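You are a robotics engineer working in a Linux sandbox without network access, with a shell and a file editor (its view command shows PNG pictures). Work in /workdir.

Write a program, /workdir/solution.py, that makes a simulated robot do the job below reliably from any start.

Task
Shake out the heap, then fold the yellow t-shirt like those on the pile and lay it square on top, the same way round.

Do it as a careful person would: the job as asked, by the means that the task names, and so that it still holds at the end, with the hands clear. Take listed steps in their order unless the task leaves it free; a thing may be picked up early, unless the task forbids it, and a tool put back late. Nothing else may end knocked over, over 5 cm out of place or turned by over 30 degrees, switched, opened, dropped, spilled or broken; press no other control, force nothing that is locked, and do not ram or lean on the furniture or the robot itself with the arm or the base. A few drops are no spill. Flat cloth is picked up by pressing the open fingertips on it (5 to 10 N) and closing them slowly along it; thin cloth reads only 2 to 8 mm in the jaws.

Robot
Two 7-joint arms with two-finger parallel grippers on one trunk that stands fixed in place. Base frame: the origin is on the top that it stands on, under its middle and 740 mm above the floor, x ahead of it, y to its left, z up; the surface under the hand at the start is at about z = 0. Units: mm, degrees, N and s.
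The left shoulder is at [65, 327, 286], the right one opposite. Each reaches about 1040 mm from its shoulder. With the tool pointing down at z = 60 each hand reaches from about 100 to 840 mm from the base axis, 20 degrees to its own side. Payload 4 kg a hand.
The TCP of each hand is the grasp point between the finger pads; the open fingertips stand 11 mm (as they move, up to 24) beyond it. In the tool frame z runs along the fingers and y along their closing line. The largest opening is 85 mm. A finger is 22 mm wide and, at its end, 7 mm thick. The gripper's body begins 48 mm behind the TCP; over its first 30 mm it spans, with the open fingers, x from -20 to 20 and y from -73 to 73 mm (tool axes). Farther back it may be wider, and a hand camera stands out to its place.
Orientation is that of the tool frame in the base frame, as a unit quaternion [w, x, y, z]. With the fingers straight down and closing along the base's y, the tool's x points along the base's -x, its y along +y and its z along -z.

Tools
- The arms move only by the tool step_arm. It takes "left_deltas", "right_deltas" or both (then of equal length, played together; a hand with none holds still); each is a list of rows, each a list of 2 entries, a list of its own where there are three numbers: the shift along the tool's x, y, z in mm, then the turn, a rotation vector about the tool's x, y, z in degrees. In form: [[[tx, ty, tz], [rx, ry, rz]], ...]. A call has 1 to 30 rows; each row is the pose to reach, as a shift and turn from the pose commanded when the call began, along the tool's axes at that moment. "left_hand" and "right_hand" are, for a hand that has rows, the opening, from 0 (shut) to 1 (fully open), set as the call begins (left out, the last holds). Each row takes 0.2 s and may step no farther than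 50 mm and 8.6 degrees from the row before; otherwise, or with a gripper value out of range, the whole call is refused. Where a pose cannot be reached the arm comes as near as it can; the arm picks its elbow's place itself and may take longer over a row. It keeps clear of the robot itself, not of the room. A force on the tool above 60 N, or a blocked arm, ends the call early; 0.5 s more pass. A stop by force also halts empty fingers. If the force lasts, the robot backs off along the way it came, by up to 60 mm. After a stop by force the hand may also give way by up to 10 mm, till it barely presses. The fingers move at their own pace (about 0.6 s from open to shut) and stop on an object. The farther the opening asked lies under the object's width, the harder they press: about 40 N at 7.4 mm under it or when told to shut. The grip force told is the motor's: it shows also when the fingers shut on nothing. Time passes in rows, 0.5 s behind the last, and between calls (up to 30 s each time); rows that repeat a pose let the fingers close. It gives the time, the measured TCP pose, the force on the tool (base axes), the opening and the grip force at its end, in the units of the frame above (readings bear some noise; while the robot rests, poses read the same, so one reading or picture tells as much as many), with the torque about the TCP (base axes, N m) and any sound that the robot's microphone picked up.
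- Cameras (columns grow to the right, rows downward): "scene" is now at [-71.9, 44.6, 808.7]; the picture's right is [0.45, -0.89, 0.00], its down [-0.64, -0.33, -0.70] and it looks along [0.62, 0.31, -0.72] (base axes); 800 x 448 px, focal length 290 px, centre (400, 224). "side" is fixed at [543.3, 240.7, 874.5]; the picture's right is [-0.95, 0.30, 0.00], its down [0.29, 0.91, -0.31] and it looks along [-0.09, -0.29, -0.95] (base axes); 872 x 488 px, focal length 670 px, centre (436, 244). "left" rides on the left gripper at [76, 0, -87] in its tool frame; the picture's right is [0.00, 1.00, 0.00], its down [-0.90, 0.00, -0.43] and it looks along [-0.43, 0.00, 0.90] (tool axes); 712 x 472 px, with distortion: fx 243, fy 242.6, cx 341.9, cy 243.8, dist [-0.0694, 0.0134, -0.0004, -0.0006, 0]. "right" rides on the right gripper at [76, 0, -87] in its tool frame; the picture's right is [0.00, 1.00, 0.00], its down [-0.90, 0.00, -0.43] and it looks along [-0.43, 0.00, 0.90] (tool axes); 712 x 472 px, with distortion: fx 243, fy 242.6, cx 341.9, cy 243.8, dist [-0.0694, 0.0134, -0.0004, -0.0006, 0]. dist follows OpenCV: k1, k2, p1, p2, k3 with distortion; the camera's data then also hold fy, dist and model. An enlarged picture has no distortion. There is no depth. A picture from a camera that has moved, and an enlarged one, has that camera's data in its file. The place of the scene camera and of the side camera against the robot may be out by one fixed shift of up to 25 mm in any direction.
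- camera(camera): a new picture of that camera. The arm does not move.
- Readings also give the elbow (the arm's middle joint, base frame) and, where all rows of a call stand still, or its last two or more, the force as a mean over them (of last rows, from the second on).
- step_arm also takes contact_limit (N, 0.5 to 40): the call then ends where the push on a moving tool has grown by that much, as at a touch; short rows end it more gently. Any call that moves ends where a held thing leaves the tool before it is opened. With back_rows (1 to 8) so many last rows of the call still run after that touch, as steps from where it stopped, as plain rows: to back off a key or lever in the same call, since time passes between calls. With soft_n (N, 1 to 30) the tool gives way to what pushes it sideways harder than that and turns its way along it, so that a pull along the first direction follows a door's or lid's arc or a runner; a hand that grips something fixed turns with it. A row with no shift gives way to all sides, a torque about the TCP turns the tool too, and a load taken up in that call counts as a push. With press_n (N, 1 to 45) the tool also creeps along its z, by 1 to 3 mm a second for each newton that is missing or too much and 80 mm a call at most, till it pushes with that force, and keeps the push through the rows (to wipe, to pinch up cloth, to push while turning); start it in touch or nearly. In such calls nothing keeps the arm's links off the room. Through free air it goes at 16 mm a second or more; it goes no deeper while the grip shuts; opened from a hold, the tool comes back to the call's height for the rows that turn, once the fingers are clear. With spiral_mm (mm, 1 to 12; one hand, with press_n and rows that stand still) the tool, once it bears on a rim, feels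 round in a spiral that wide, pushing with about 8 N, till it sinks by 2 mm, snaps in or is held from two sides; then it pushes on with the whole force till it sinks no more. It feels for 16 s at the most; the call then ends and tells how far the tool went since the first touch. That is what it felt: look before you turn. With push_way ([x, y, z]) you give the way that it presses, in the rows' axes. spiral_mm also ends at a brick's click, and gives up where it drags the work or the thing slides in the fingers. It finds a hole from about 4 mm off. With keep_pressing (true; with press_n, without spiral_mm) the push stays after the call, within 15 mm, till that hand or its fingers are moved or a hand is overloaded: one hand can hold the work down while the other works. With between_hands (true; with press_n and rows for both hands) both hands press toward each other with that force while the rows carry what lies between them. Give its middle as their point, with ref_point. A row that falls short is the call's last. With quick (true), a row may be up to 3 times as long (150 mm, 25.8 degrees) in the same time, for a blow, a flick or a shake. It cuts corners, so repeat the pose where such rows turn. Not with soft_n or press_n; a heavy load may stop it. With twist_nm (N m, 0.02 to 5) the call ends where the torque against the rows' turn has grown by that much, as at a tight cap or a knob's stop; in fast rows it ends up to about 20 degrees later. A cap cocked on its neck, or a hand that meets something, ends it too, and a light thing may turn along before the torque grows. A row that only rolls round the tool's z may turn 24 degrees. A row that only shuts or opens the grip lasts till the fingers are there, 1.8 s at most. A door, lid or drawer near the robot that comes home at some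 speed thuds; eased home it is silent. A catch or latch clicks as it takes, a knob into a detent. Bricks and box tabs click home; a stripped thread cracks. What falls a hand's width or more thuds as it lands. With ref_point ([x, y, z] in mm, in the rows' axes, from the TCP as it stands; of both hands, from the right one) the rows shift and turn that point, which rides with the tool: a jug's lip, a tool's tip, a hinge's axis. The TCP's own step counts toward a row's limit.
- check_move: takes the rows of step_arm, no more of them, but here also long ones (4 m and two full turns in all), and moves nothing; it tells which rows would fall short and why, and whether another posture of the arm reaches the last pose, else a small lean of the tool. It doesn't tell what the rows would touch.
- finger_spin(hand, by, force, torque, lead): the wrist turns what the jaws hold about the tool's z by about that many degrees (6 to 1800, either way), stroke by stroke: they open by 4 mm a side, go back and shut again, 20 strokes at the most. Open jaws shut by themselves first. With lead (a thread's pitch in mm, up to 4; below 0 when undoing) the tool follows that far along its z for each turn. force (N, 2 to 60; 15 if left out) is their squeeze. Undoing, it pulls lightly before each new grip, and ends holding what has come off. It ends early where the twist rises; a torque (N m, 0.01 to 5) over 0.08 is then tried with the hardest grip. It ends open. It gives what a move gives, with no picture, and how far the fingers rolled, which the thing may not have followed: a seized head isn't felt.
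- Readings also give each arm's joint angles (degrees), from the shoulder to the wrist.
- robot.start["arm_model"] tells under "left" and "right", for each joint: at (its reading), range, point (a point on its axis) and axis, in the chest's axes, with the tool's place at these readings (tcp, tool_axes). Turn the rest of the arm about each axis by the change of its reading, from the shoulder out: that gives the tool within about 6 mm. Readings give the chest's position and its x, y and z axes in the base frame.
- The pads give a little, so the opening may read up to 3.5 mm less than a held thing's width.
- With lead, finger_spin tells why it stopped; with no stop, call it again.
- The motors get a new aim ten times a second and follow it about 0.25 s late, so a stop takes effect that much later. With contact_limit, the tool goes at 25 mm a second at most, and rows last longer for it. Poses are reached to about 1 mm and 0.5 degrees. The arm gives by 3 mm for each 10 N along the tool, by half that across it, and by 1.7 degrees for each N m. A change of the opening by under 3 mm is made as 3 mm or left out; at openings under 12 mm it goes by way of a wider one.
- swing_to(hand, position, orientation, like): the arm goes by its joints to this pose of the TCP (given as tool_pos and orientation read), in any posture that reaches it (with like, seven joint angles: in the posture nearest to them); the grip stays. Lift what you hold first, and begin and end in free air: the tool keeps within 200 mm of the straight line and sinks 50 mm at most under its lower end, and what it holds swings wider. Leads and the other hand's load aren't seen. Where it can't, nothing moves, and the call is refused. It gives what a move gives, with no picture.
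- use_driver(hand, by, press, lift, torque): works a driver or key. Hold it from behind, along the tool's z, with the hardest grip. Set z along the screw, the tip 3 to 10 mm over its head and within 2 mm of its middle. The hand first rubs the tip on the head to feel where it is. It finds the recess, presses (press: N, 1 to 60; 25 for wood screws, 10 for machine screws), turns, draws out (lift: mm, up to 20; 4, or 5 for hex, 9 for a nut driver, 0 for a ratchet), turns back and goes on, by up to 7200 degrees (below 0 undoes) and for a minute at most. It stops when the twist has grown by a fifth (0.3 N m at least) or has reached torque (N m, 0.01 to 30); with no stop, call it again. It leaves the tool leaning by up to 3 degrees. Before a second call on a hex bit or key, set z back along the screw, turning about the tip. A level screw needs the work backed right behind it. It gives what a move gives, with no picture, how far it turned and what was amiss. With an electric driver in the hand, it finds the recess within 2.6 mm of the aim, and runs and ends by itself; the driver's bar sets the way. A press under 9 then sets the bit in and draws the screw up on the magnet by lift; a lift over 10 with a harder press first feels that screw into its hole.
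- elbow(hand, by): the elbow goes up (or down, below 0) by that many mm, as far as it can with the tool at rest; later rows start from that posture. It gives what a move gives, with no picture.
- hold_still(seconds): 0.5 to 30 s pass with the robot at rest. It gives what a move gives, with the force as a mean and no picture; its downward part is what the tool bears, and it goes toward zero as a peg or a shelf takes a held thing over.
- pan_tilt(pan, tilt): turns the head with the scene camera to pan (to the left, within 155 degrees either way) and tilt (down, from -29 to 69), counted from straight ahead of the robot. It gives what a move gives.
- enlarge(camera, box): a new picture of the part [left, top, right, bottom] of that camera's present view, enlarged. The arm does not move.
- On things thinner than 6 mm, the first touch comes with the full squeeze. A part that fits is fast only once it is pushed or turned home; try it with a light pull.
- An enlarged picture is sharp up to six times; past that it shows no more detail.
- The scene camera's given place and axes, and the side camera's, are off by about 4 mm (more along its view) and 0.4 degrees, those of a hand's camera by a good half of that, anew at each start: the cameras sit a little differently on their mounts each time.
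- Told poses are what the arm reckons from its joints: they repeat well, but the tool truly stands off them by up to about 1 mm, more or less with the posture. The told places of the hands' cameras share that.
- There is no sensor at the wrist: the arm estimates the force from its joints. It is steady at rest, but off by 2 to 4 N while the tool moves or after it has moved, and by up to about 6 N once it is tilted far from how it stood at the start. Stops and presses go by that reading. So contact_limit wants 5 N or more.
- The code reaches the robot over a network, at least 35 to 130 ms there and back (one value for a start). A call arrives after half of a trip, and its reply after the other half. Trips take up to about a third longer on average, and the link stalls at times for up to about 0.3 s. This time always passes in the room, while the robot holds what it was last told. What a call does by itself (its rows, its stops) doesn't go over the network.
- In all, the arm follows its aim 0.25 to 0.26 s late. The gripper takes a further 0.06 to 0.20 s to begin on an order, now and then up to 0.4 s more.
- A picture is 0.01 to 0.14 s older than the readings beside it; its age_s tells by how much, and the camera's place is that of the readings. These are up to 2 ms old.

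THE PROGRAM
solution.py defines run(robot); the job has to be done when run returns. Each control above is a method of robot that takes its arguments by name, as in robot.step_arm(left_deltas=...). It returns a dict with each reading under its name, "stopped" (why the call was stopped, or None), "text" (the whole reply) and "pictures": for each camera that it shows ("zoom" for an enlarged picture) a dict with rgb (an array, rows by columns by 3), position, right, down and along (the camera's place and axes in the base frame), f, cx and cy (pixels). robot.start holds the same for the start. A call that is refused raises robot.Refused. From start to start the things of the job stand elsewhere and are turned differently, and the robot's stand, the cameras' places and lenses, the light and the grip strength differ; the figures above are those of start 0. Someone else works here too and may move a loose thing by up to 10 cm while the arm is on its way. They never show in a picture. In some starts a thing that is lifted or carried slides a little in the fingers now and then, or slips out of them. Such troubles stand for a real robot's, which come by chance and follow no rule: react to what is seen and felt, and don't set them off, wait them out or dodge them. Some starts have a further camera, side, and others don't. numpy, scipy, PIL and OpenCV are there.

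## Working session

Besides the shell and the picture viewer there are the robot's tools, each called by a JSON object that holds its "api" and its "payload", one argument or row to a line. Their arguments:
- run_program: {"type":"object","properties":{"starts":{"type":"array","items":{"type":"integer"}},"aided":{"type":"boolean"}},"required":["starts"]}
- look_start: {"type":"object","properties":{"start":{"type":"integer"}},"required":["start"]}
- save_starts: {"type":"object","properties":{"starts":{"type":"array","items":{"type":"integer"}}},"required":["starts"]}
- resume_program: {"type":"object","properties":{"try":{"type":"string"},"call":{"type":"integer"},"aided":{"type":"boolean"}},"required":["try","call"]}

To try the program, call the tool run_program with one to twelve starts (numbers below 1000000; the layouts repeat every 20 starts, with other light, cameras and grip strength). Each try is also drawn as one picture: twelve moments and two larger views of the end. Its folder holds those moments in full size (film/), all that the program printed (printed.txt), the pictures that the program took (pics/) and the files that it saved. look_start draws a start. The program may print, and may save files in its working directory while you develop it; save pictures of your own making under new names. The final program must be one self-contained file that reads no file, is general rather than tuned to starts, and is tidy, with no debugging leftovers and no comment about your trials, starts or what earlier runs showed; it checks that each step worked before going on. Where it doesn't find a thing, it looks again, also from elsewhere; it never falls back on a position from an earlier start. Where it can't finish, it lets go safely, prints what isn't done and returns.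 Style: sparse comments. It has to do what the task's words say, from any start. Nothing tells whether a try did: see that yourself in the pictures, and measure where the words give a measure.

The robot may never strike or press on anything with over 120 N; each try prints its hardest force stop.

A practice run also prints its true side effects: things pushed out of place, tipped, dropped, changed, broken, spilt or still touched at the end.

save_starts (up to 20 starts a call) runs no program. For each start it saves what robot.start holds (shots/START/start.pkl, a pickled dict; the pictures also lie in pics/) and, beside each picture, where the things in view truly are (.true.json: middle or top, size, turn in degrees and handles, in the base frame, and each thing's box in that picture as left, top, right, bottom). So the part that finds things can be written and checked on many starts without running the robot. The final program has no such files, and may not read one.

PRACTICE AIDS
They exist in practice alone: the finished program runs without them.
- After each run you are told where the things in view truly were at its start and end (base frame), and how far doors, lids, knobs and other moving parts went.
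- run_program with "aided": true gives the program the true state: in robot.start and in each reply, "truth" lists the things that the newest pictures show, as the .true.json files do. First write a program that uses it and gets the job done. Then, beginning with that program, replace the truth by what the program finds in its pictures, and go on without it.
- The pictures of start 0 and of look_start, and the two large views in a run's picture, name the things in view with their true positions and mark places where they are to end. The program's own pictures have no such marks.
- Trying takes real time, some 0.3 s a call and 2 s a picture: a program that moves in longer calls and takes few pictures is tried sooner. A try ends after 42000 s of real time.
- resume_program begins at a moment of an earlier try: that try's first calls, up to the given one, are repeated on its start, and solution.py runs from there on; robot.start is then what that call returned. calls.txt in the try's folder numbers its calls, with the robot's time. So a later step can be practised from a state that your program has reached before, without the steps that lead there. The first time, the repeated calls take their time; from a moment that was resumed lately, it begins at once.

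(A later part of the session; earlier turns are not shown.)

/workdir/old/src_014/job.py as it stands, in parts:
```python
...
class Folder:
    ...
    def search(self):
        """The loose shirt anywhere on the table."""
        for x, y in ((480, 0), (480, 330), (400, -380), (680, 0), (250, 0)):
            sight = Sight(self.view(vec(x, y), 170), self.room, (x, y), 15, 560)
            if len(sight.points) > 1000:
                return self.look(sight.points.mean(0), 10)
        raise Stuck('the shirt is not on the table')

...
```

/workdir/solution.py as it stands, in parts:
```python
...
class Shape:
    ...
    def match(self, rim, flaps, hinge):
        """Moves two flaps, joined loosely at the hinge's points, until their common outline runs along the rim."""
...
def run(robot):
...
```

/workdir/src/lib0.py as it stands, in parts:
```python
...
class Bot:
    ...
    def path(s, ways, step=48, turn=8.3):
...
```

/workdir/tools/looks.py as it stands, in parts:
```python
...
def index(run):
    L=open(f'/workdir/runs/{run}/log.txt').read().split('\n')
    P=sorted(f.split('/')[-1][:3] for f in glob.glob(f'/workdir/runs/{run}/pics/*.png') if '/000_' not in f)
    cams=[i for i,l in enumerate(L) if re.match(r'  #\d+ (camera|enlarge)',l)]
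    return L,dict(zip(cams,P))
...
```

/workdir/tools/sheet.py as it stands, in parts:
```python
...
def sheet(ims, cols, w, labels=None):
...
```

View /workdir/v/a.png

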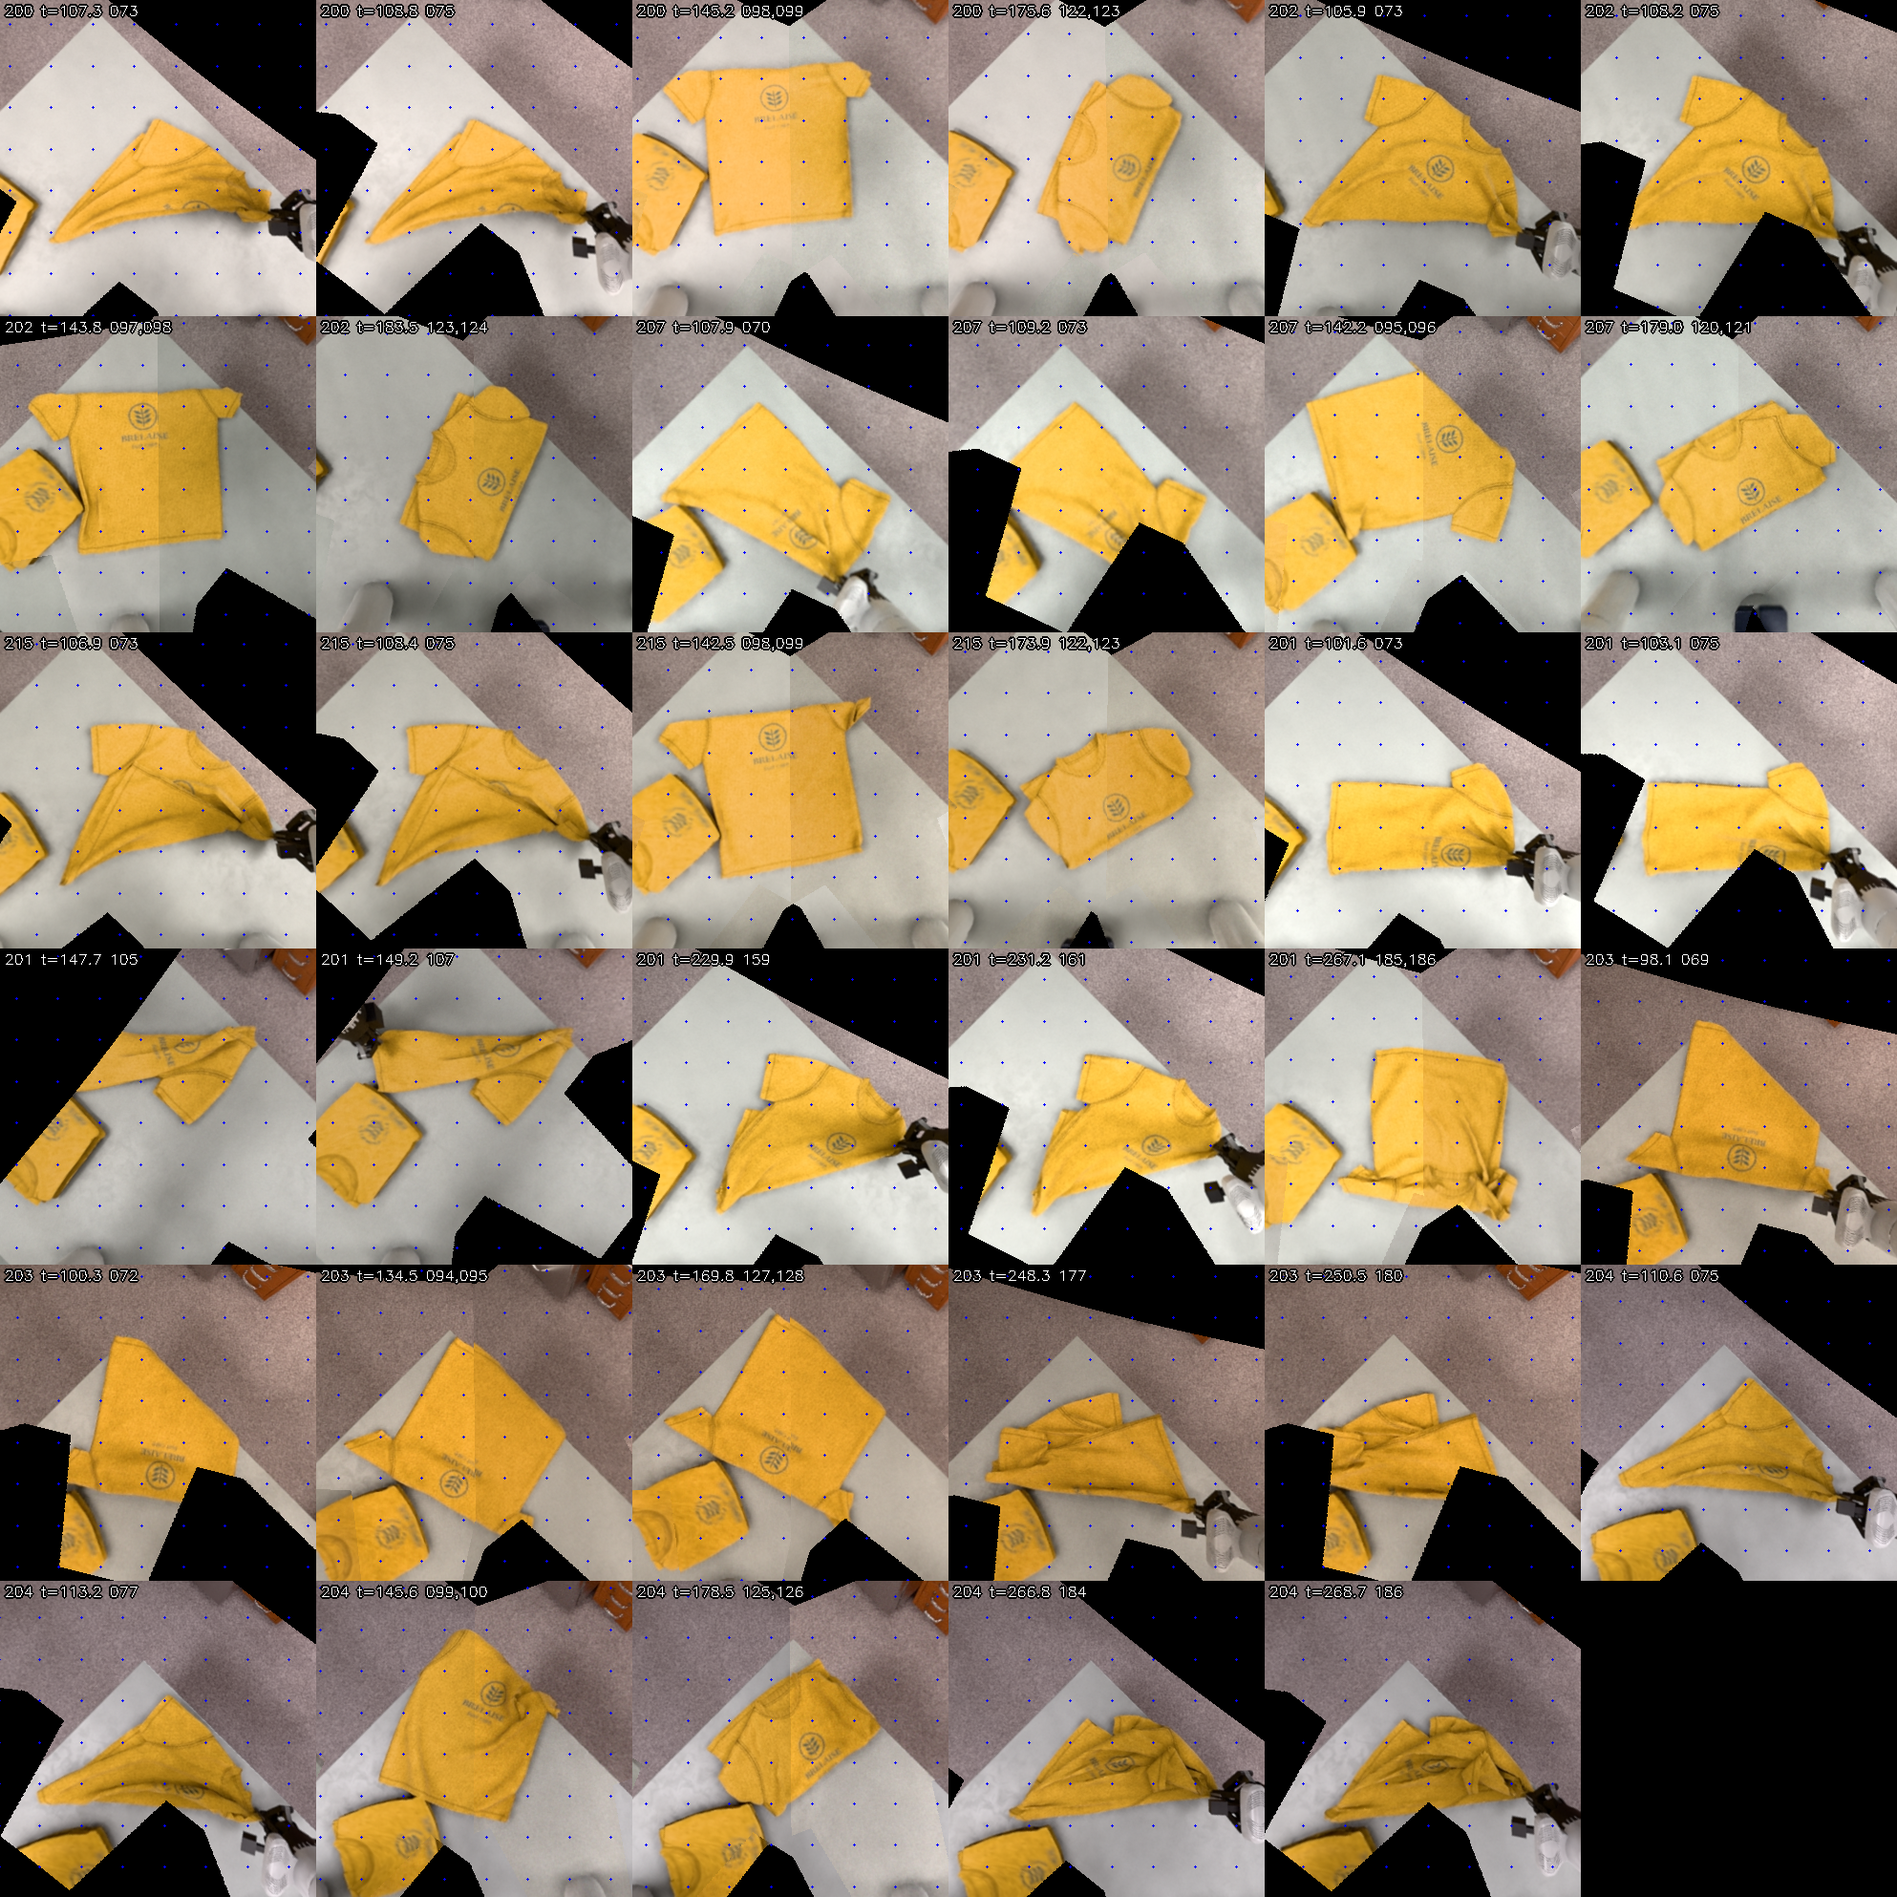

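View /workdir/v/b.png

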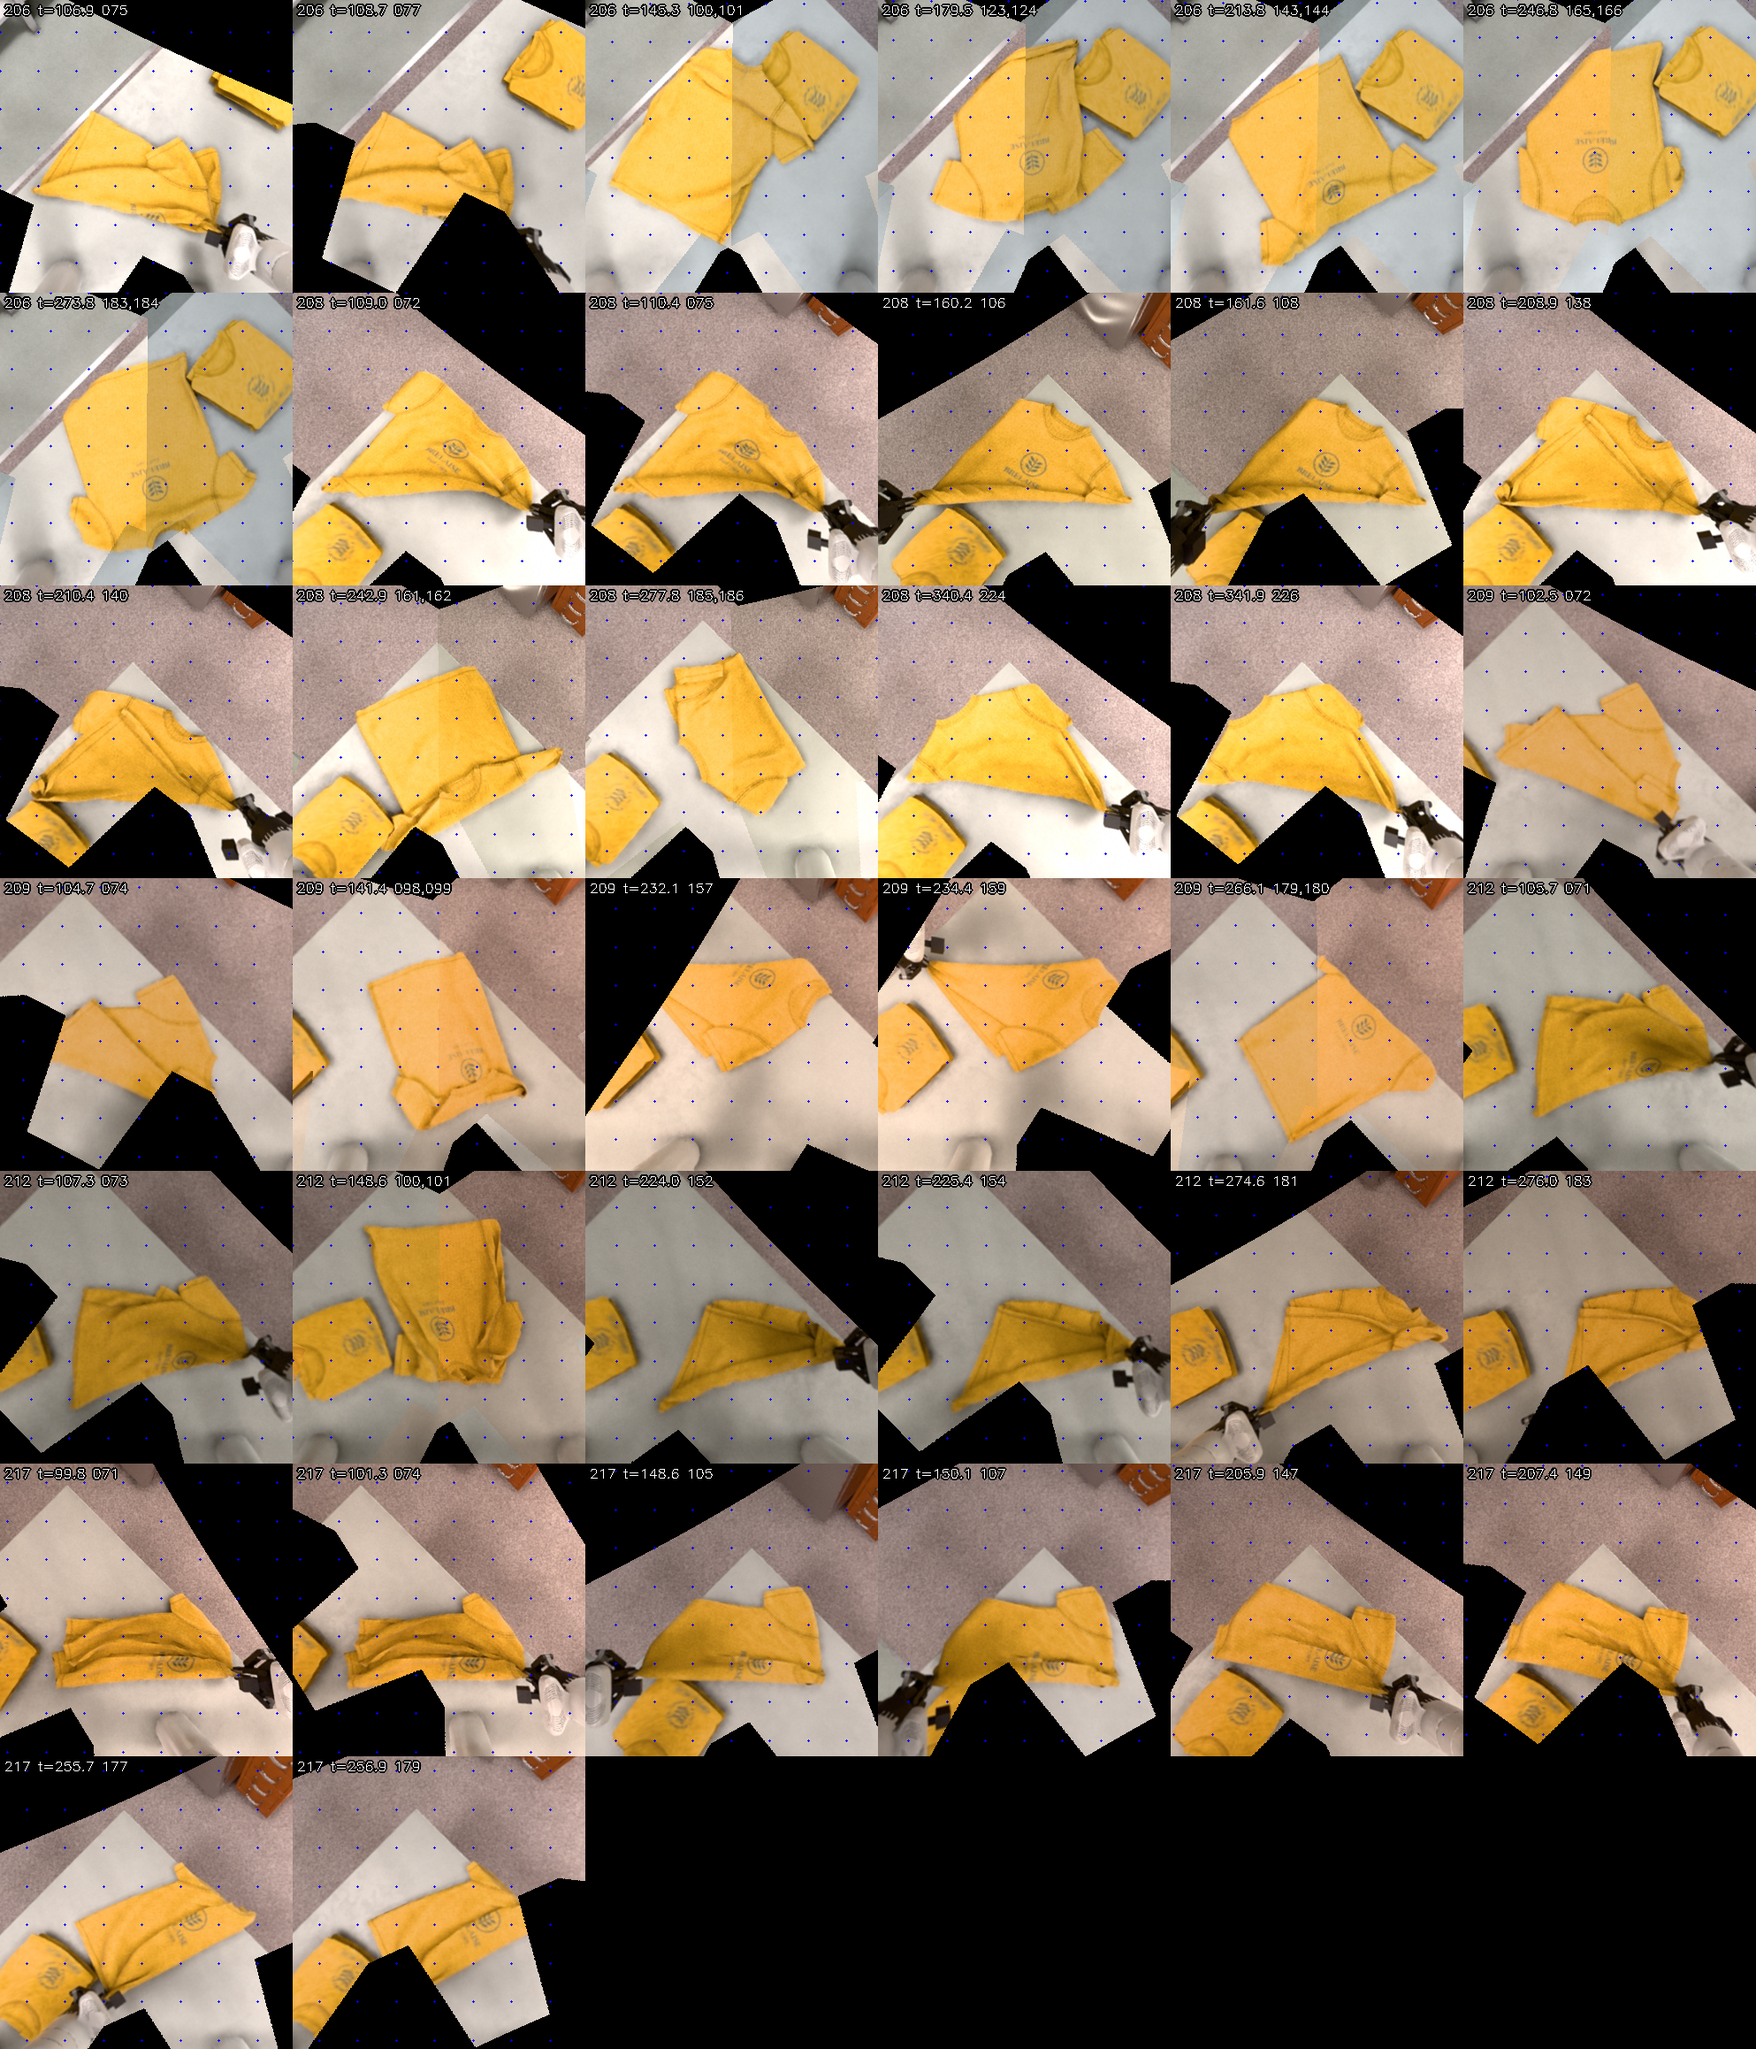

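```bash
cd /workdir && cat > tools/tails.py <<'EOF'
"tails.py out k run...: the k-th tail sights with true corners (hem red, sleeves blue, neck green) and the pinch (black)"
import sys,re,ast,numpy as np,cv2; sys.path[:0]=['/workdir','/workdir/tools']
import solution as S; from tops import pic,top; from sheet import sheet; from looks import index
ims=[];lab=[]; ks=sys.argv[2]
for a in sys.argv[3:]:
    L,P=index(a); n=0
    for i,l in enumerate(L):
        if re.match(r'\s+sight',l) and i-1 in P and any('take_tail' in x for x in L[i-4:i]) and not any('look/view' in x for x in L[i-4:i]):
            n+=1
            if ks!='all' and str(n) not in ks: continue
            m=re.search(r'sight \d+ \[\s*(\S+)\s+(\S+)\]',l); c=[float(m[1]),float(m[2])]; h,r=230,1.45
            im=top([pic(a,P[i-1])],c,h,r,6); px=lambda p:(int((c[1]+h-p[1])/r),int((c[0]+h-p[0])/r))
            t=re.search(r'truth (\[\[.*?\]\]) (\[.*?\])',L[i-1])
            if t:
                for p,col in zip(ast.literal_eval(t[1])+[ast.literal_eval(t[2])],[(0,0,255)]*2+[(255,0,0)]*2+[(0,160,0)]): cv2.circle(im,px(p),4,col,-1)
            g=next((x for x in L[i:i+14] if 'pinch 3' in x),None)
            if g: cv2.circle(im,px(np.array(re.search(r' [LR]\[([^\]]*)\]',g)[1].split(),float)),6,(0,0,0),1)
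            ims.append(im); lab.append(f'{a[9:]} {n}')
cv2.imwrite(sys.argv[1],sheet(ims,6,ims[0].shape[1],lab))
EOF
python tools/tails.py v/a.png 12 016_start{200,202,215,203,204,208,209,201,206,207,212,217} 014_start{120,124,129} 2>&1 | tail -3; ls runs | tr '\n' ' '
```

```text
002_start0 003_start0 003_start15 003_start4 003_start8 004_start0 004_start1 004_start10 004_start11 004_start12 004_start13 004_start15 004_start18 004_start2 004_start3 004_start7 004_start9 005_start0 005_start1 005_start2 005_start3 005_start4 005_start5 005_start6 005_start7 005_start8 005_start9 006_start14 006_start16 006_start18 006_start19 006_start26 006_start36 007_start0 007_start12 007_start18 007_start2 007_start4 007_start7 008_start0 009_start0 010_start0 011_start100 011_start101 011_start103 011_start105 011_start106 011_start109 012_start120 012_start124 012_start129 012_start136 013_start124 013_start129 014_start120 014_start124 014_start129 014_start132 014_start136 014_start137 015_start140 015_start141 015_start142 016_start200 016_start201 016_start202 016_start203 016_start204 016_start206 016_start207 016_start208 016_start209 016_start212 016_start215 016_start217 
```

View /workdir/v/a.png

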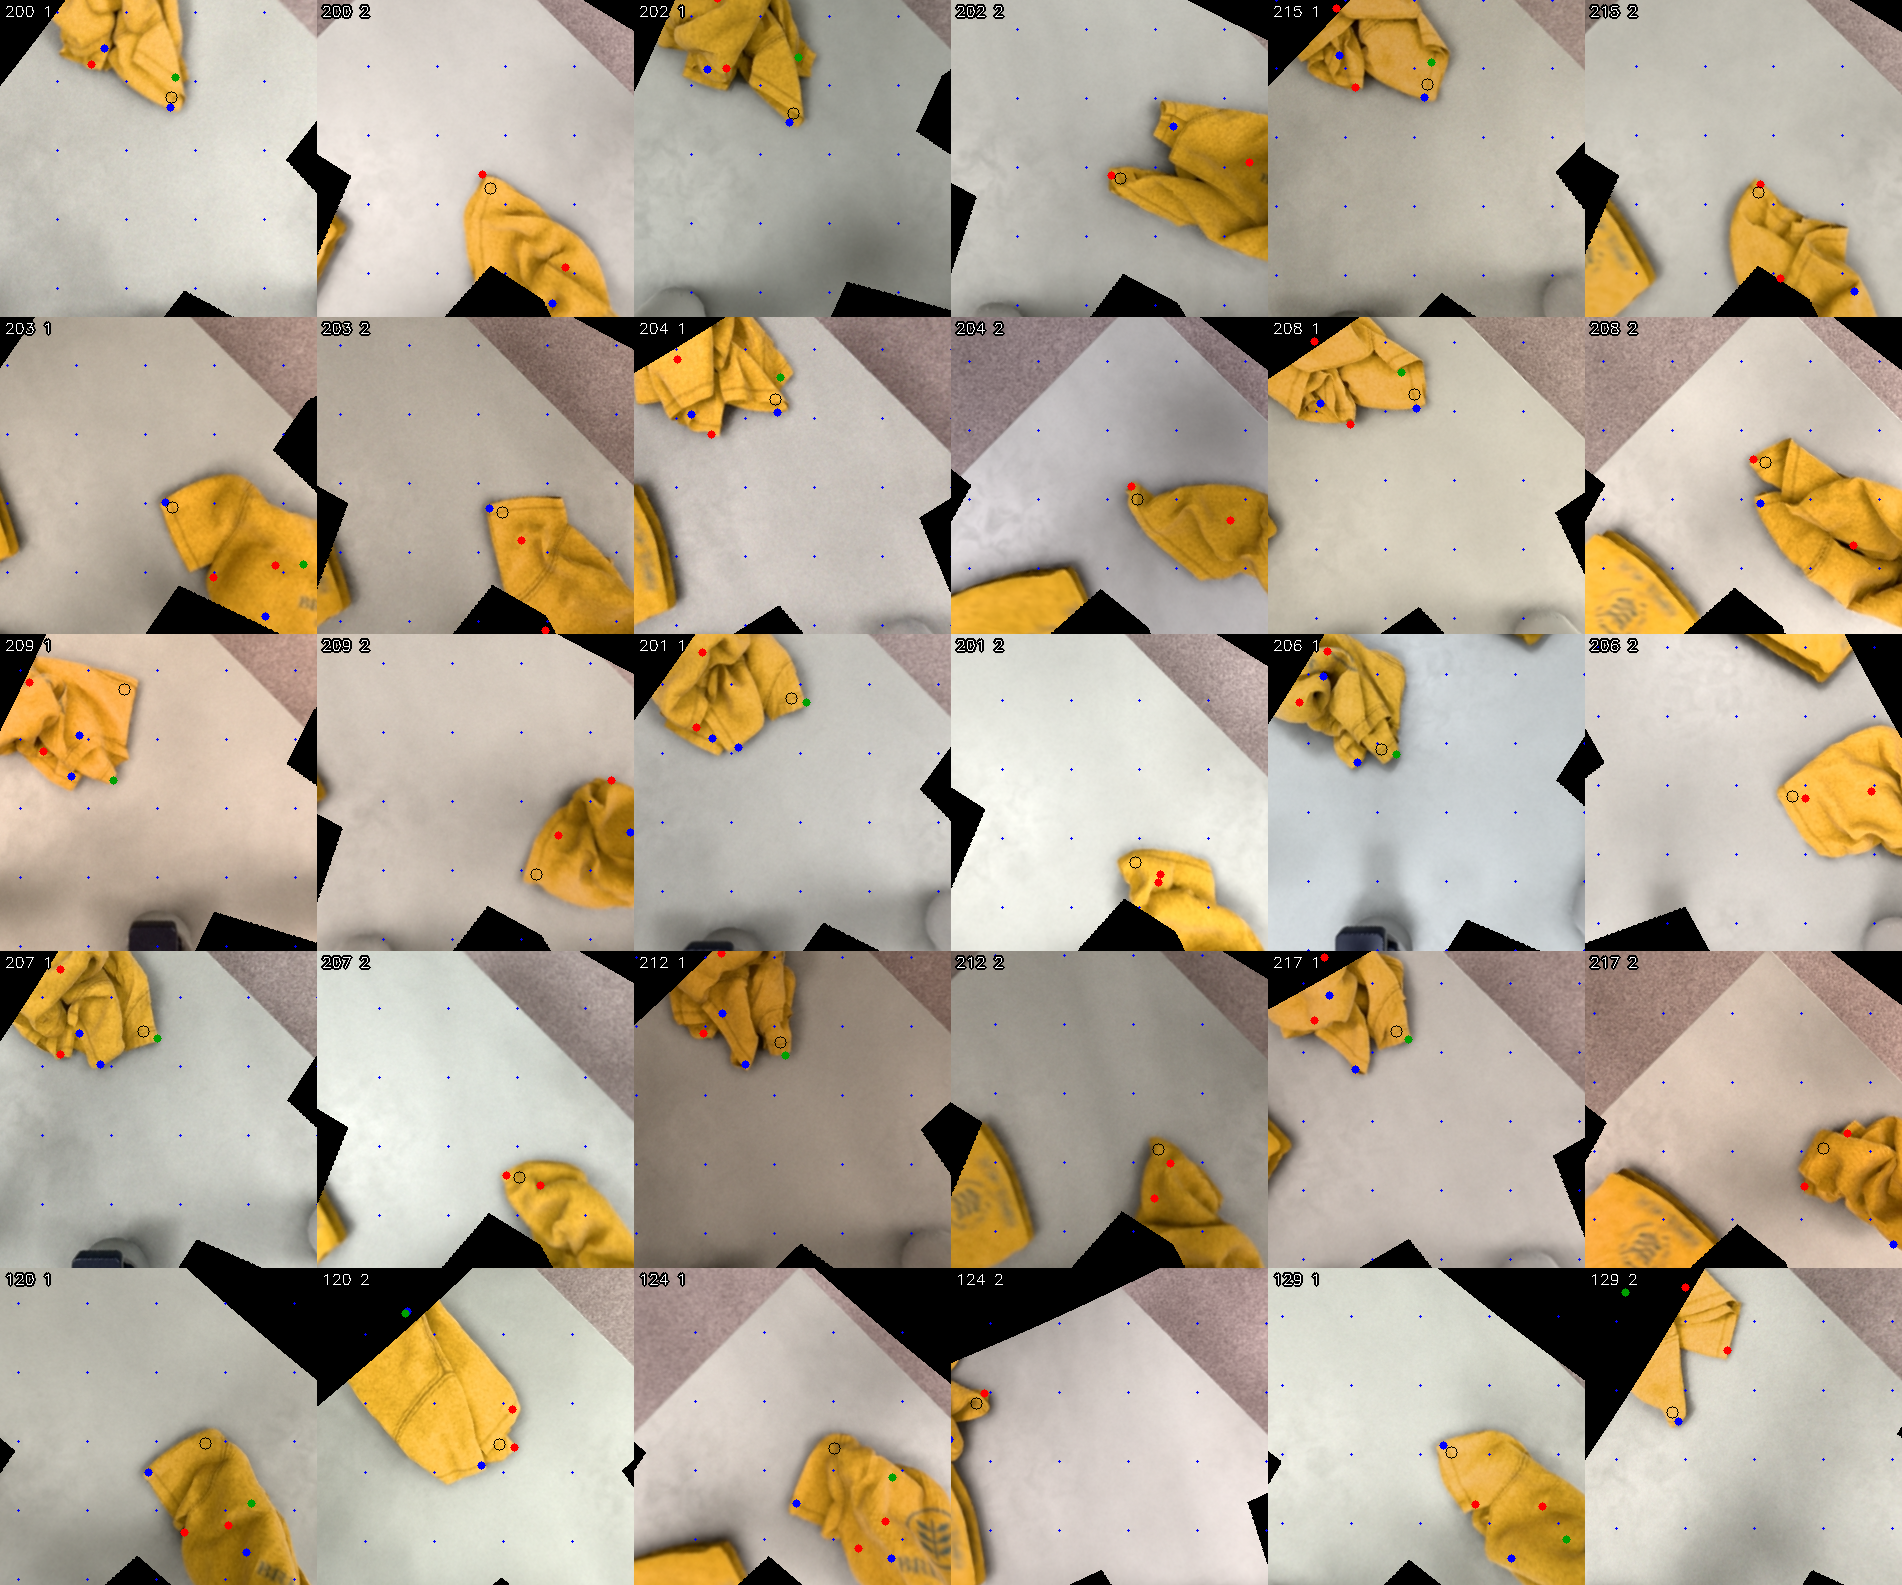

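```bash
cd /workdir && for i in 200 201 203 207; do echo == $i; grep '^  #' runs/016_start$i/log.txt | awk 'NR>=13 && NR<=30' | grep 'take_heap\|take_tail\|truth' | cut -c1-210 | sed 's/  */ /g'; done | head -70; echo; grep '^  #' runs/014_start129/log.txt | awk 'NR>=13 && NR<=32' | cut -c1-200 | sed 's/  */ /g'
```

```text
== 200
 #14 t=34.5 work/take_heap 8 L[431. 504. 353.] F[ 1. -0. 0.] w0.0 q[-23. 13. 4. 82. -1. 84. 2.] R[576. 50. 353.] F[-2. 1. -2.] w85.2 q[ 31. 40. -15. 42. 10. 86. -4.] 
 #15 camera right truth [[676, 146, 2], [643, 75, 1], [535, 133, 1], [718, 88, 3]] [525, 44, 2] 0.18 128.0 C [[743, 129, 4], [527, 145, 11], [510, 42, 7], [666, 2, 10]]
 #16 t=35.9 work/take_heap 3 L[431. 504. 353.] F[1. 2. 1.] w0.0 q[-22. 13. 4. 83. -1. 84. 1.] R[621. 86. 197.] F[-1. 1. 0.] w85.2 q[ 34. 61. -12. 27. 11. 89. -3.] 
 #17 t=37.2 work/take_heap 3 R[620. 85. 83.] F[-0. 2. -1.] w60.4 q[ 34. 68. -12. 33. 11. 80. -4.] 
 #18 t=38.5 work/take_heap 1 R[621. 86. 86.] F[-1. 1. -1.] w11.6 q[ 34. 68. -12. 32. 11. 80. -3.] 
 #19 t=39.4 work/take_heap 1 R[621. 85. 126.] F[-1. 1. -1.] w6.0 q[ 34. 66. -12. 28. 11. 86. -3.] 
 #20 t=43.2 shake_out/take_tail 12 L[432. 504. 355.] F[2. 1. 0.] w84.8 q[-22. 13. 4. 82. -1. 84. 1.] R[171. -86. 425.] F[-1. 1. -1.] w6.0 q[ 40. -6. -21. 90. -2. 96. -42.] 
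 #21 camera side truth [[143, -34, 177], [211, -73, 274], [93, -135, 146], [207, -46, 98]] [150, -153, 146] 0.12 432.0 C [[182, -1, 189], [76, -85, 271], [141, -166, 149], [260, -126, 139]]
 #22 t=46.9 shake_out/take_tail 11 R[508. 32. 191.] F[-2. 1. -2.] w6.0 q[ 33. 42. -12. 68. 8. 71. -24.] 
 #23 camera side truth [[426, 50, 2], [542, 28, 39], [360, -63, 1], [448, 31, 1]] [405, -72, 3] 0.15 199.0 C [[544, 77, 35], [443, 98, 2], [358, -73, 3], [499, -69, 4]]
 #24 t=48.2 shake_out/take_tail 1 R[509. 34. 188.] F[-2. 0. 0.] w85.2 q[ 33. 42. -12. 67. 8. 71. -24.] 
 #25 t=50.8 shake_out/take_tail 6 L[432. 503. 353.] F[1. 0. 1.] w84.8 q[-22. 13. 4. 83. -1. 84. 1.] R[237. -96. 304.] F[-1. 1. -1.] w85.2 q[ 25. -10. -23. 116. -5. 61. 6.] 
 #26 camera side truth [[425, 51, 3], [540, 37, 7], [362, -64, 2], [448, 31, 1]] [406, -72, 2] 0.18 117.0 C [[597, 68, 36], [442, 99, 4], [360, -75, 4], [515, -67, 41]]
 #27 camera right truth [[425, 51, 3], [540, 37, 7], [362, -64, 2], [448, 31, 1]] [406, -72, 2] 0.18 117.0 C [[597, 68, 36], [442, 99, 4], [360, -75, 4], [515, -67, 41]]
 #28 t=52.5 take_tail/pinch 4 R[376. -66. 163.] F[-2. 0. 1.] w46.4 q[ 28. 25. -17. 105. 9. 51. -28.] 
 #29 t=53.9 take_tail/pinch 4 R[376. -66. 30.] F[-1. -0. 0.] w46.4 q[ 32. 39. -11. 113. 14. 29. -33.] 
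 #30 t=54.9 take_tail/pinch 2 R[375. -66. 24.] F[-1. 0. -0.] w46.4 q[ 32. 40. -11. 113. 14. 28. -33.] 
== 201
 #14 t=32.3 work/take_heap 8 L[432. 504. 353.] F[ 1. -1. -3.] w0.0 q[-10. 14. 20. 83. -5. 84. 6.] R[541. 63. 353.] F[-1. -1. 0.] w85.2 q[ 32. 36. -17. 49. 11. 83. -6.] 
 #15 camera right truth [[702, 279, 2], [688, 202, 1], [568, 231, 1], [757, 233, 3]] [581, 143, 2] 0.17 128.0 C [[771, 279, 4], [585, 272, 6], [567, 137, 7], [728, 137, 10]]
 #16 t=34.8 work/take_heap 5 L[432. 502. 354.] F[ 1. 0. -2.] w0.0 q[-10. 14. 20. 83. -5. 85. 5.] R[657. 202. 194.] F[-0. 2. 2.] w85.2 q[ 39. 63. -14. 28. 14. 68. -3.] 
 #17 t=35.9 work/take_heap 3 R[658. 204. 88.] F[ 1. -1. 2.] w60.4 q[ 39. 70. -13. 29. 14. 63. -4.] 
 #18 t=38.3 work/take_heap 1 R[656. 203. 82.] F[ 0. -1. 1.] w8.4 q[ 39. 70. -13. 30. 14. 62. -4.] 
 #19 t=39.1 work/take_heap 1 R[656. 202. 123.] F[ 1. -1. -0.] w8.4 q[ 39. 68. -13. 29. 13. 66. -4.] 
 #20 t=43.3 shake_out/take_tail 14 L[430. 503. 354.] F[-1. 0. 0.] w85.2 q[-9. 13. 20. 83. -4. 84. 5.] R[ 140. -159. 422.] F[-1. -1. -0.] w8.4 q[ 32. -18. -19. 99. -6. 98. -16.] 
 #21 camera side truth [[73, -122, 197], [154, -146, 271], [54, -188, 192], [130, -90, 91]] [115, -229, 148] 0.12 443.0 C [[227, -159, 131], [95, -72, 184], [44, -197, 311], [161, -227, 144]]
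 #22 t=47.0 shake_out/take_tail 11 R[434. 44. 188.] F[-1. -1. -0.] w8.4 q[ 35. 37. -17. 79. 12. 66. -19.] 
 #23 camera side truth [[338, 49, 7], [446, 43, 36], [307, -5, 4], [321, 28, 1]] [360, -103, 11] 0.15 208.0 C [[388, 125, 23], [297, 16, 7], [360, -103, 11], [466, -38, 90]]
 #24 t=48.3 shake_out/take_tail 1 R[436. 46. 188.] F[-0. -1. 2.] w85.2 q[ 35. 37. -18. 78. 11. 66. -18.] 
 #25 t=50.3 shake_out/take_tail 6 L[432. 503. 354.] F[-1. -1. -1.] w85.2 q[-10. 13. 21. 83. -5. 84. 5.] R[ 194. -142. 303.] F[ 1. -1. 2.] w85.2 q[ 25. -21. -18. 123. -10. 64. 15.] 
 #26 camera side truth [[337, 51, 6], [446, 42, 7], [308, -9, 5], [321, 28, 1]] [373, -108, 4] 0.19 108.0 C [[411, 130, 7], [297, 16, 7], [373, -108, 4], [497, -30, 16]]
 #27 camera right truth [[337, 51, 6], [446, 42, 7], [308, -9, 5], [321, 28, 1]] [373, -108, 4] 0.19 108.0 C [[411, 130, 7], [297, 16, 7], [373, -108, 4], [497, -30, 16]]
 #28 t=51.9 take_tail/pinch 4 R[379. -88. 163.] F[0. 0. 2.] w46.4 q[ 25. 24. -17. 107. 8. 51. -10.] 
 #29 t=53.3 take_tail/pinch 4 R[380. -87. 31.] F[ 1. -2. 4.] w46.4 q[ 29. 38. -11. 115. 14. 28. -16.] 
 #30 t=54.2 take_tail/pinch 2 R[379. -88. 29.] F[ 0. -1. 3.] w46.4 q[ 29. 38. -11. 115. 15. 28. -16.] 
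== 203
 #14 t=33.5 work/take_heap 10 L[433. 503. 352.] F[-0. 0. -0.] w0.0 q[-10. 14. 20. 83. -4. 85. 5.] R[492. 165. 353.] F[ 1. -1. 0.] w85.1 q[ 45. 43. -13. 36. 10. 89. -4.] 
 #15 camera right truth [[590, 264, 2], [558, 193, 1], [449, 251, 1], [632, 206, 3]] [439, 162, 2] 0.17 127.0 C [[657, 248, 4], [441, 263, 11], [424, 161, 7], [581, 121, 10]]
 #16 t=34.8 work/take_heap 3 L[432. 504. 355.] F[-1. 0. 0.] w0.0 q[-10. 13. 20. 83. -4. 84. 5.] R[541. 201. 196.] F[-0. 0. -0.] w85.1 q[ 45. 61. -12. 28. 10. 85. -2.] 
 #17 t=36.8 work/take_heap 3 R[542. 204. 85.] F[-0. 0. -2.] w60.4 q[ 46. 69. -11. 29. 10. 79. -3.] 
 #18 t=38.1 work/take_heap 1 R[540. 203. 86.] F[-1. 1. 0.] w10.8 q[ 46. 70. -11. 27. 10. 81. -3.] 
 #19 t=39.2 work/take_heap 1 R[541. 202. 126.] F[-1. 1. -3.] w5.5 q[ 45. 66. -11. 30. 10. 81. -3.] 
 #20 t=41.8 shake_out/take_tail 6 L[432. 503. 354.] F[-0. 0. 1.] w85.1 q[-10. 13. 20. 83. -4. 84. 5.] R[428. 167. 422.] F[-1. -2. -2.] w5.5 q[ 50. 40. -11. 28. 8. 101. -11.] 
 #21 camera side truth [[412, 206, 169], [470, 191, 268], [357, 169, 184], [464, 235, 105]] [402, 79, 174] 0.12 435.0 C [[415, 259, 188], [345, 172, 193], [394, 80, 176], [531, 154, 141]]
 #22 t=45.6 shake_out/take_tail 12 R[176. -86. 189.] F[ 0. 1. -0.] w5.5 q[ 48. 5. -18. 126. 2. 49. -22.] 
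 #23 camera side truth [[200, -1, 3], [227, -81, 46], [135, -74, 1], [301, 73, 2]] [212, -129, 1] 0.2 204.0 C [[340, -14, 10], [295, 82, 12], [101, -97, 28], [221, -153, 62]]
 #24 t=47.0 shake_out/take_tail 1 R[175. -84. 188.] F[ 0. 1. -1.] w84.7 q[ 48. 5. -18. 126. 3. 49. -23.] 
 #25 t=48.5 shake_out/take_tail 4 L[432. 503. 353.] F[ 0. -1. 1.] w85.1 q[-10. 13. 20. 83. -4. 84. 5.] R[323. 45. 303.] F[-1. 0. 0.] w84.7 q[ 42. 14. -15. 93. 4. 62. -4.] 
 #26 camera right truth [[193, 1, 4], [210, -88, 37], [137, -74, 1], [302, 71, 3]] [212, -129, 2] 0.28 63.0 C [[339, -17, 11], [295, 79, 14], [61, -128, 4], [144, -211, 9]]
 #27 t=49.6 take_tail/pinch 2 R[294. 61. 164.] F[-1. 1. -1.] w46.0 q[ 50. 29. -13. 97. 7. 54. -21.] 
 #28 t=51.0 take_tail/pinch 4 R[295. 59. 30.] F[-2. 0. -1.] w46.0 q[ 53. 42. -9. 104. 12. 35. -24.] 
 #29 t=52.0 take_tail/pinch 2 R[294. 60. 24.] F[-1. 1. 1.] w46.0 q[ 52. 43. -9. 104. 11. 34. -24.] 
 #30 t=53.6 take_tail/pinch 3 R[295. 61. 26.] F[-1. 2. 8.] w3.6 q[ 53. 43. -9. 104. 12. 33. -24.] 
== 207
 #14 t=34.3 work/take_heap 10 L[432. 503. 354.] F[-2. -1. -1.] w0.0 q[-5. 14. 26. 83. -6. 85. 6.] R[478. 201. 353.] F[ 2. 1. -1.] w85.1 q[ 47. 43. -15. 38. 12. 84. -4.] 
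 #15 camera right truth [[580, 330, 2], [548, 258, 1], [439, 315, 1], [622, 272, 3]] [430, 227, 2] 0.17 128.0 C [[647, 314, 4], [465, 352, 6], [415, 225, 7], [572, 186, 10]]
 #16 t=35.7 work/take_heap 3 L[431. 503. 354.] F[ 0. -1. -1.] w0.0 q[-5. 14. 26. 83. -6. 85. 6.] R[524. 262. 197.] F[ 2. -0. 1.] w85.1 q[ 49. 62. -13. 27. 12. 79. -3.] 
 #17 t=37.6 work/take_heap 3 R[524. 262. 82.] F[ 2. -1. -1.] w60.5 q[ 49. 70. -12. 30. 12. 72. -4.] 
 #18 t=39.1 work/take_heap 1 R[526. 262. 86.] F[0. 1. 1.] w20.5 q[ 49. 70. -12. 28. 12. 74. -3.] 
 #19 t=39.9 work/take_heap 1 R[524. 261. 123.] F[ 1. -2. -1.] w5.9 q[ 49. 67. -12. 28. 12. 76. -3.] 
 #20 t=43.9 shake_out/take_tail 13 L[431. 504. 355.] F[ 0. -2. -2.] w85.1 q[-5. 14. 26. 83. -6. 84. 6.] R[ 138. -150. 423.] F[ 3. -0. -0.] w5.9 q[ 41. -17. -16. 98. -4. 98. -17.] 
 #21 camera side truth [[105, -109, 156], [180, -145, 261], [73, -168, 183], [169, -110, 92]] [90, -231, 174] 0.11 435.0 C [[129, -77, 170], [75, -106, 192], [90, -231, 174], [229, -198, 136]]
 #22 t=47.6 shake_out/take_tail 11 R[416. 82. 189.] F[ 3. -1. -1.] w5.9 q[ 42. 38. -13. 75. 8. 67. -16.] 
 #23 camera side truth [[317, 73, 2], [443, 69, 25], [301, 22, 2], [347, 46, 1]] [336, -65, 5] 0.14 201.0 C [[403, 155, 17], [310, 80, 8], [336, -65, 5], [433, -32, 1]]
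 #24 t=49.1 shake_out/take_tail 1 R[416. 81. 188.] F[ 3. -1. -2.] w85.1 q[ 42. 38. -13. 76. 8. 67. -15.] 
 #25 t=51.7 shake_out/take_tail 6 L[431. 503. 353.] F[ 2. -0. -1.] w85.1 q[-5. 14. 26. 83. -6. 84. 7.] R[ 192. -126. 305.] F[ 1. -1. 1.] w85.1 q[ 34. -18. -15. 122. -7. 64. 11.] 
 #26 camera side truth [[317, 73, 2], [440, 73, 11], [303, 16, 4], [347, 46, 1]] [340, -67, 2] 0.17 103.0 C [[422, 152, 10], [310, 82, 6], [340, -67, 2], [482, 5, 36]]
 #27 camera right truth [[317, 73, 2], [440, 73, 11], [303, 16, 4], [347, 46, 1]] [340, -67, 2] 0.17 103.0 C [[422, 152, 10], [310, 82, 6], [340, -67, 2], [482, 5, 36]]
 #28 t=54.1 take_tail/pinch 4 R[348. -51. 163.] F[1. 0. 2.] w46.4 q[ 34. 23. -14. 107. 7. 50. -11.] 

 #13 t=27.7 work/feel_pile 3 L[320. 516. 275.] F[ 0. 1. -0.] w0.0 q[-19. 4. 18. 109. -1. 67. 2.] 
 #14 t=31.3 work/take_heap 8 L[320. 480. 404.] F[ 1. 0. -1.] w0.0 q[-15. -2. 14. 91. 1. 92. -0.] R[454. 231. 353.] F[-0. -2. 0.] w85.3 q[ 49. 48. -24. 28. 20. 92. -6.] 
 #15 camera right truth [[581, 378, 2], [537, 313, 1], [440, 389, 1], [612, 314, 3]] [415, 303, 2] 0.17 127.0 C [[644, 350, 4], [472, 420, 6], [400, 303, 7], [548, 238, 10]]
 #16 t=32.6 work/take_heap 2 R[513. 317. 199.] F[ 1. -2. 0.] w85.3 q[ 50. 63. -22. 28. 21. 71. -6.] 
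 #17 t=33.9 work/take_heap 3 R[514. 317. 79.] F[ 0. -2. 0.] w59.9 q[ 51. 72. -20. 29. 21. 66. -6.] 
 #18 t=35.2 work/take_heap 1 R[513. 319. 85.] F[-0. -2. 1.] w17.3 q[ 51. 71. -20. 29. 21. 66. -6.] 
 #19 t=36.6 work/take_heap 1 R[514. 318. 125.] F[ 1. -1. -0.] w5.1 q[ 51. 68. -20. 27. 21. 69. -6.] 
 #20 t=38.4 shake_out/take_tail 6 L[319. 480. 404.] F[ 0. -0. 0.] w85.3 q[-15. -2. 15. 91. 0. 92. -0.] R[426. 174. 423.] F[ 2. -1. -2.] w5.1 q[ 48. 40. -23. 30. 17. 99. -14.] 
 #21 camera side truth [[440, 222, 171], [473, 175, 267], [388, 205, 179], [487, 216, 118]] [384, 88, 177] 0.12 431.0 C [[465, 260, 203], [367, 205, 240], [369, 84, 182], [525, 118, 156]]
 #22 t=41.4 shake_out/take_tail 11 R[175. -76. 190.] F[ 1. -2. 2.] w5.1 q[ 39. 7. -29. 124. 5. 50. -26.] 
 #23 camera side truth [[228, 20, 2], [225, -77, 36], [150, -32, 1], [313, 66, 1]] [177, -112, 1] 0.17 202.0 C [[310, 76, 11], [110, -67, 51], [189, -151, 47], [333, 1, 14]]
 #24 t=43.2 shake_out/take_tail 5 L[300. 144. 283.] F[ 1. 0. -1.] w85.3 q[ 15. -2. -22. 114. -1. 63. 1.] 
 #25 camera side truth [[228, 20, 2], [225, -77, 36], [150, -32, 1], [313, 66, 1]] [177, -112, 1] 0.17 201.0 C [[310, 76, 11], [110, -67, 50], [189, -151, 47], [333, 1, 14]]
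 #26 camera left truth [[228, 20, 2], [225, -77, 36], [150, -32, 1], [313, 66, 1]] [177, -112, 1] 0.17 201.0 C [[310, 76, 11], [110, -67, 50], [189, -151, 47], [333, 1, 14]]
 #27 t=45.5 take_tail/pinch 7 L[307. 55. 183.] F[7. 2. 8.] w46.4 q[ 17. 21. -38. 111. 14. 52. 73.] 
 #28 t=47.1 take_tail/pinch 5 L[303. 60. 30.] F[ 1. -0. 1.] w46.4 q[ 33. 38. -22. 122. 35. 27. 52.] 
 #29 t=48.1 take_tail/pinch 2 L[303. 56. 27.] F[1. 0. 1.] w46.4 q[ 31. 39. -24. 121. 34. 26. 54.] 
 #30 t=49.2 take_tail/pinch 3 L[304. 55. 26.] F[ 2. -1. 8.] w6.5 q[ 32. 39. -23. 121. 34. 26. 54.] 
 #31 t=50.5 take_tail/pinch 1 L[301. 58. 31.] F[ 1. 0. -2.] w3.5 q[ 31. 38. -24. 121. 34. 27. 54.] 
 #32 t=51.8 shake_out/release 1 R[176. -75. 189.] F[ 0. -2. 2.] w35.9 q[ 39. 8. -29. 124. 5. 49. -26.] 
```

```bash
cd /workdir && python tools/tails.py v/a.png 34567 016_start{201,203,204,208,209,212,217} 2>&1 | tail -3; grep -h 'stack/pinch 1 ' runs/016_*/log.txt | grep -o 'w[0-9.]*' | tr '\n' ' '; echo; grep -h 'take_pair/pinch 1 ' runs/016_*/log.txt | grep -o 'w[0-9.]*' | tr '\n' ' '; echo;  grep -h 'take_tail/pinch 1 ' runs/016_*/log.txt | grep -o 'w[0-9.]*' | tr '\n' ' '
```

```text
w6.5 w4.4 w4.3 w3.2 w4.8 w5.9 w6.8 w6.0 
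w3.6 w4.1 w3.6 w4.0 w3.5 w3.2 w3.5 w4.0 w3.6 w2.8 w4.0 w3.7 w3.3 w3.7 w3.3 w3.3 w3.3 w3.3 w3.7 w3.3 w3.3 w3.3 w3.3 w3.5 w3.3 w3.7 w3.1 w4.1 w3.6 w3.6 w3.6 w3.1 w3.2 w3.6 w3.6 
w4.1 w3.6 w5.2 w6.4 w4.8 w6.4 w3.5 w4.3 w3.6 w3.6 w2.9 w6.5 w4.0 w4.8 w2.0 w3.2 w4.1 w3.3 w4.8 w4.4 w3.1 w3.7 w4.1 w4.1 w3.7 w5.6 w5.2 w6.4 w4.0 w5.5 w4.3 w4.3 w4.0 w4.0 w5.6 w4.4 w5.6 w5.1 w4.5 w7.2 w4.8 
```

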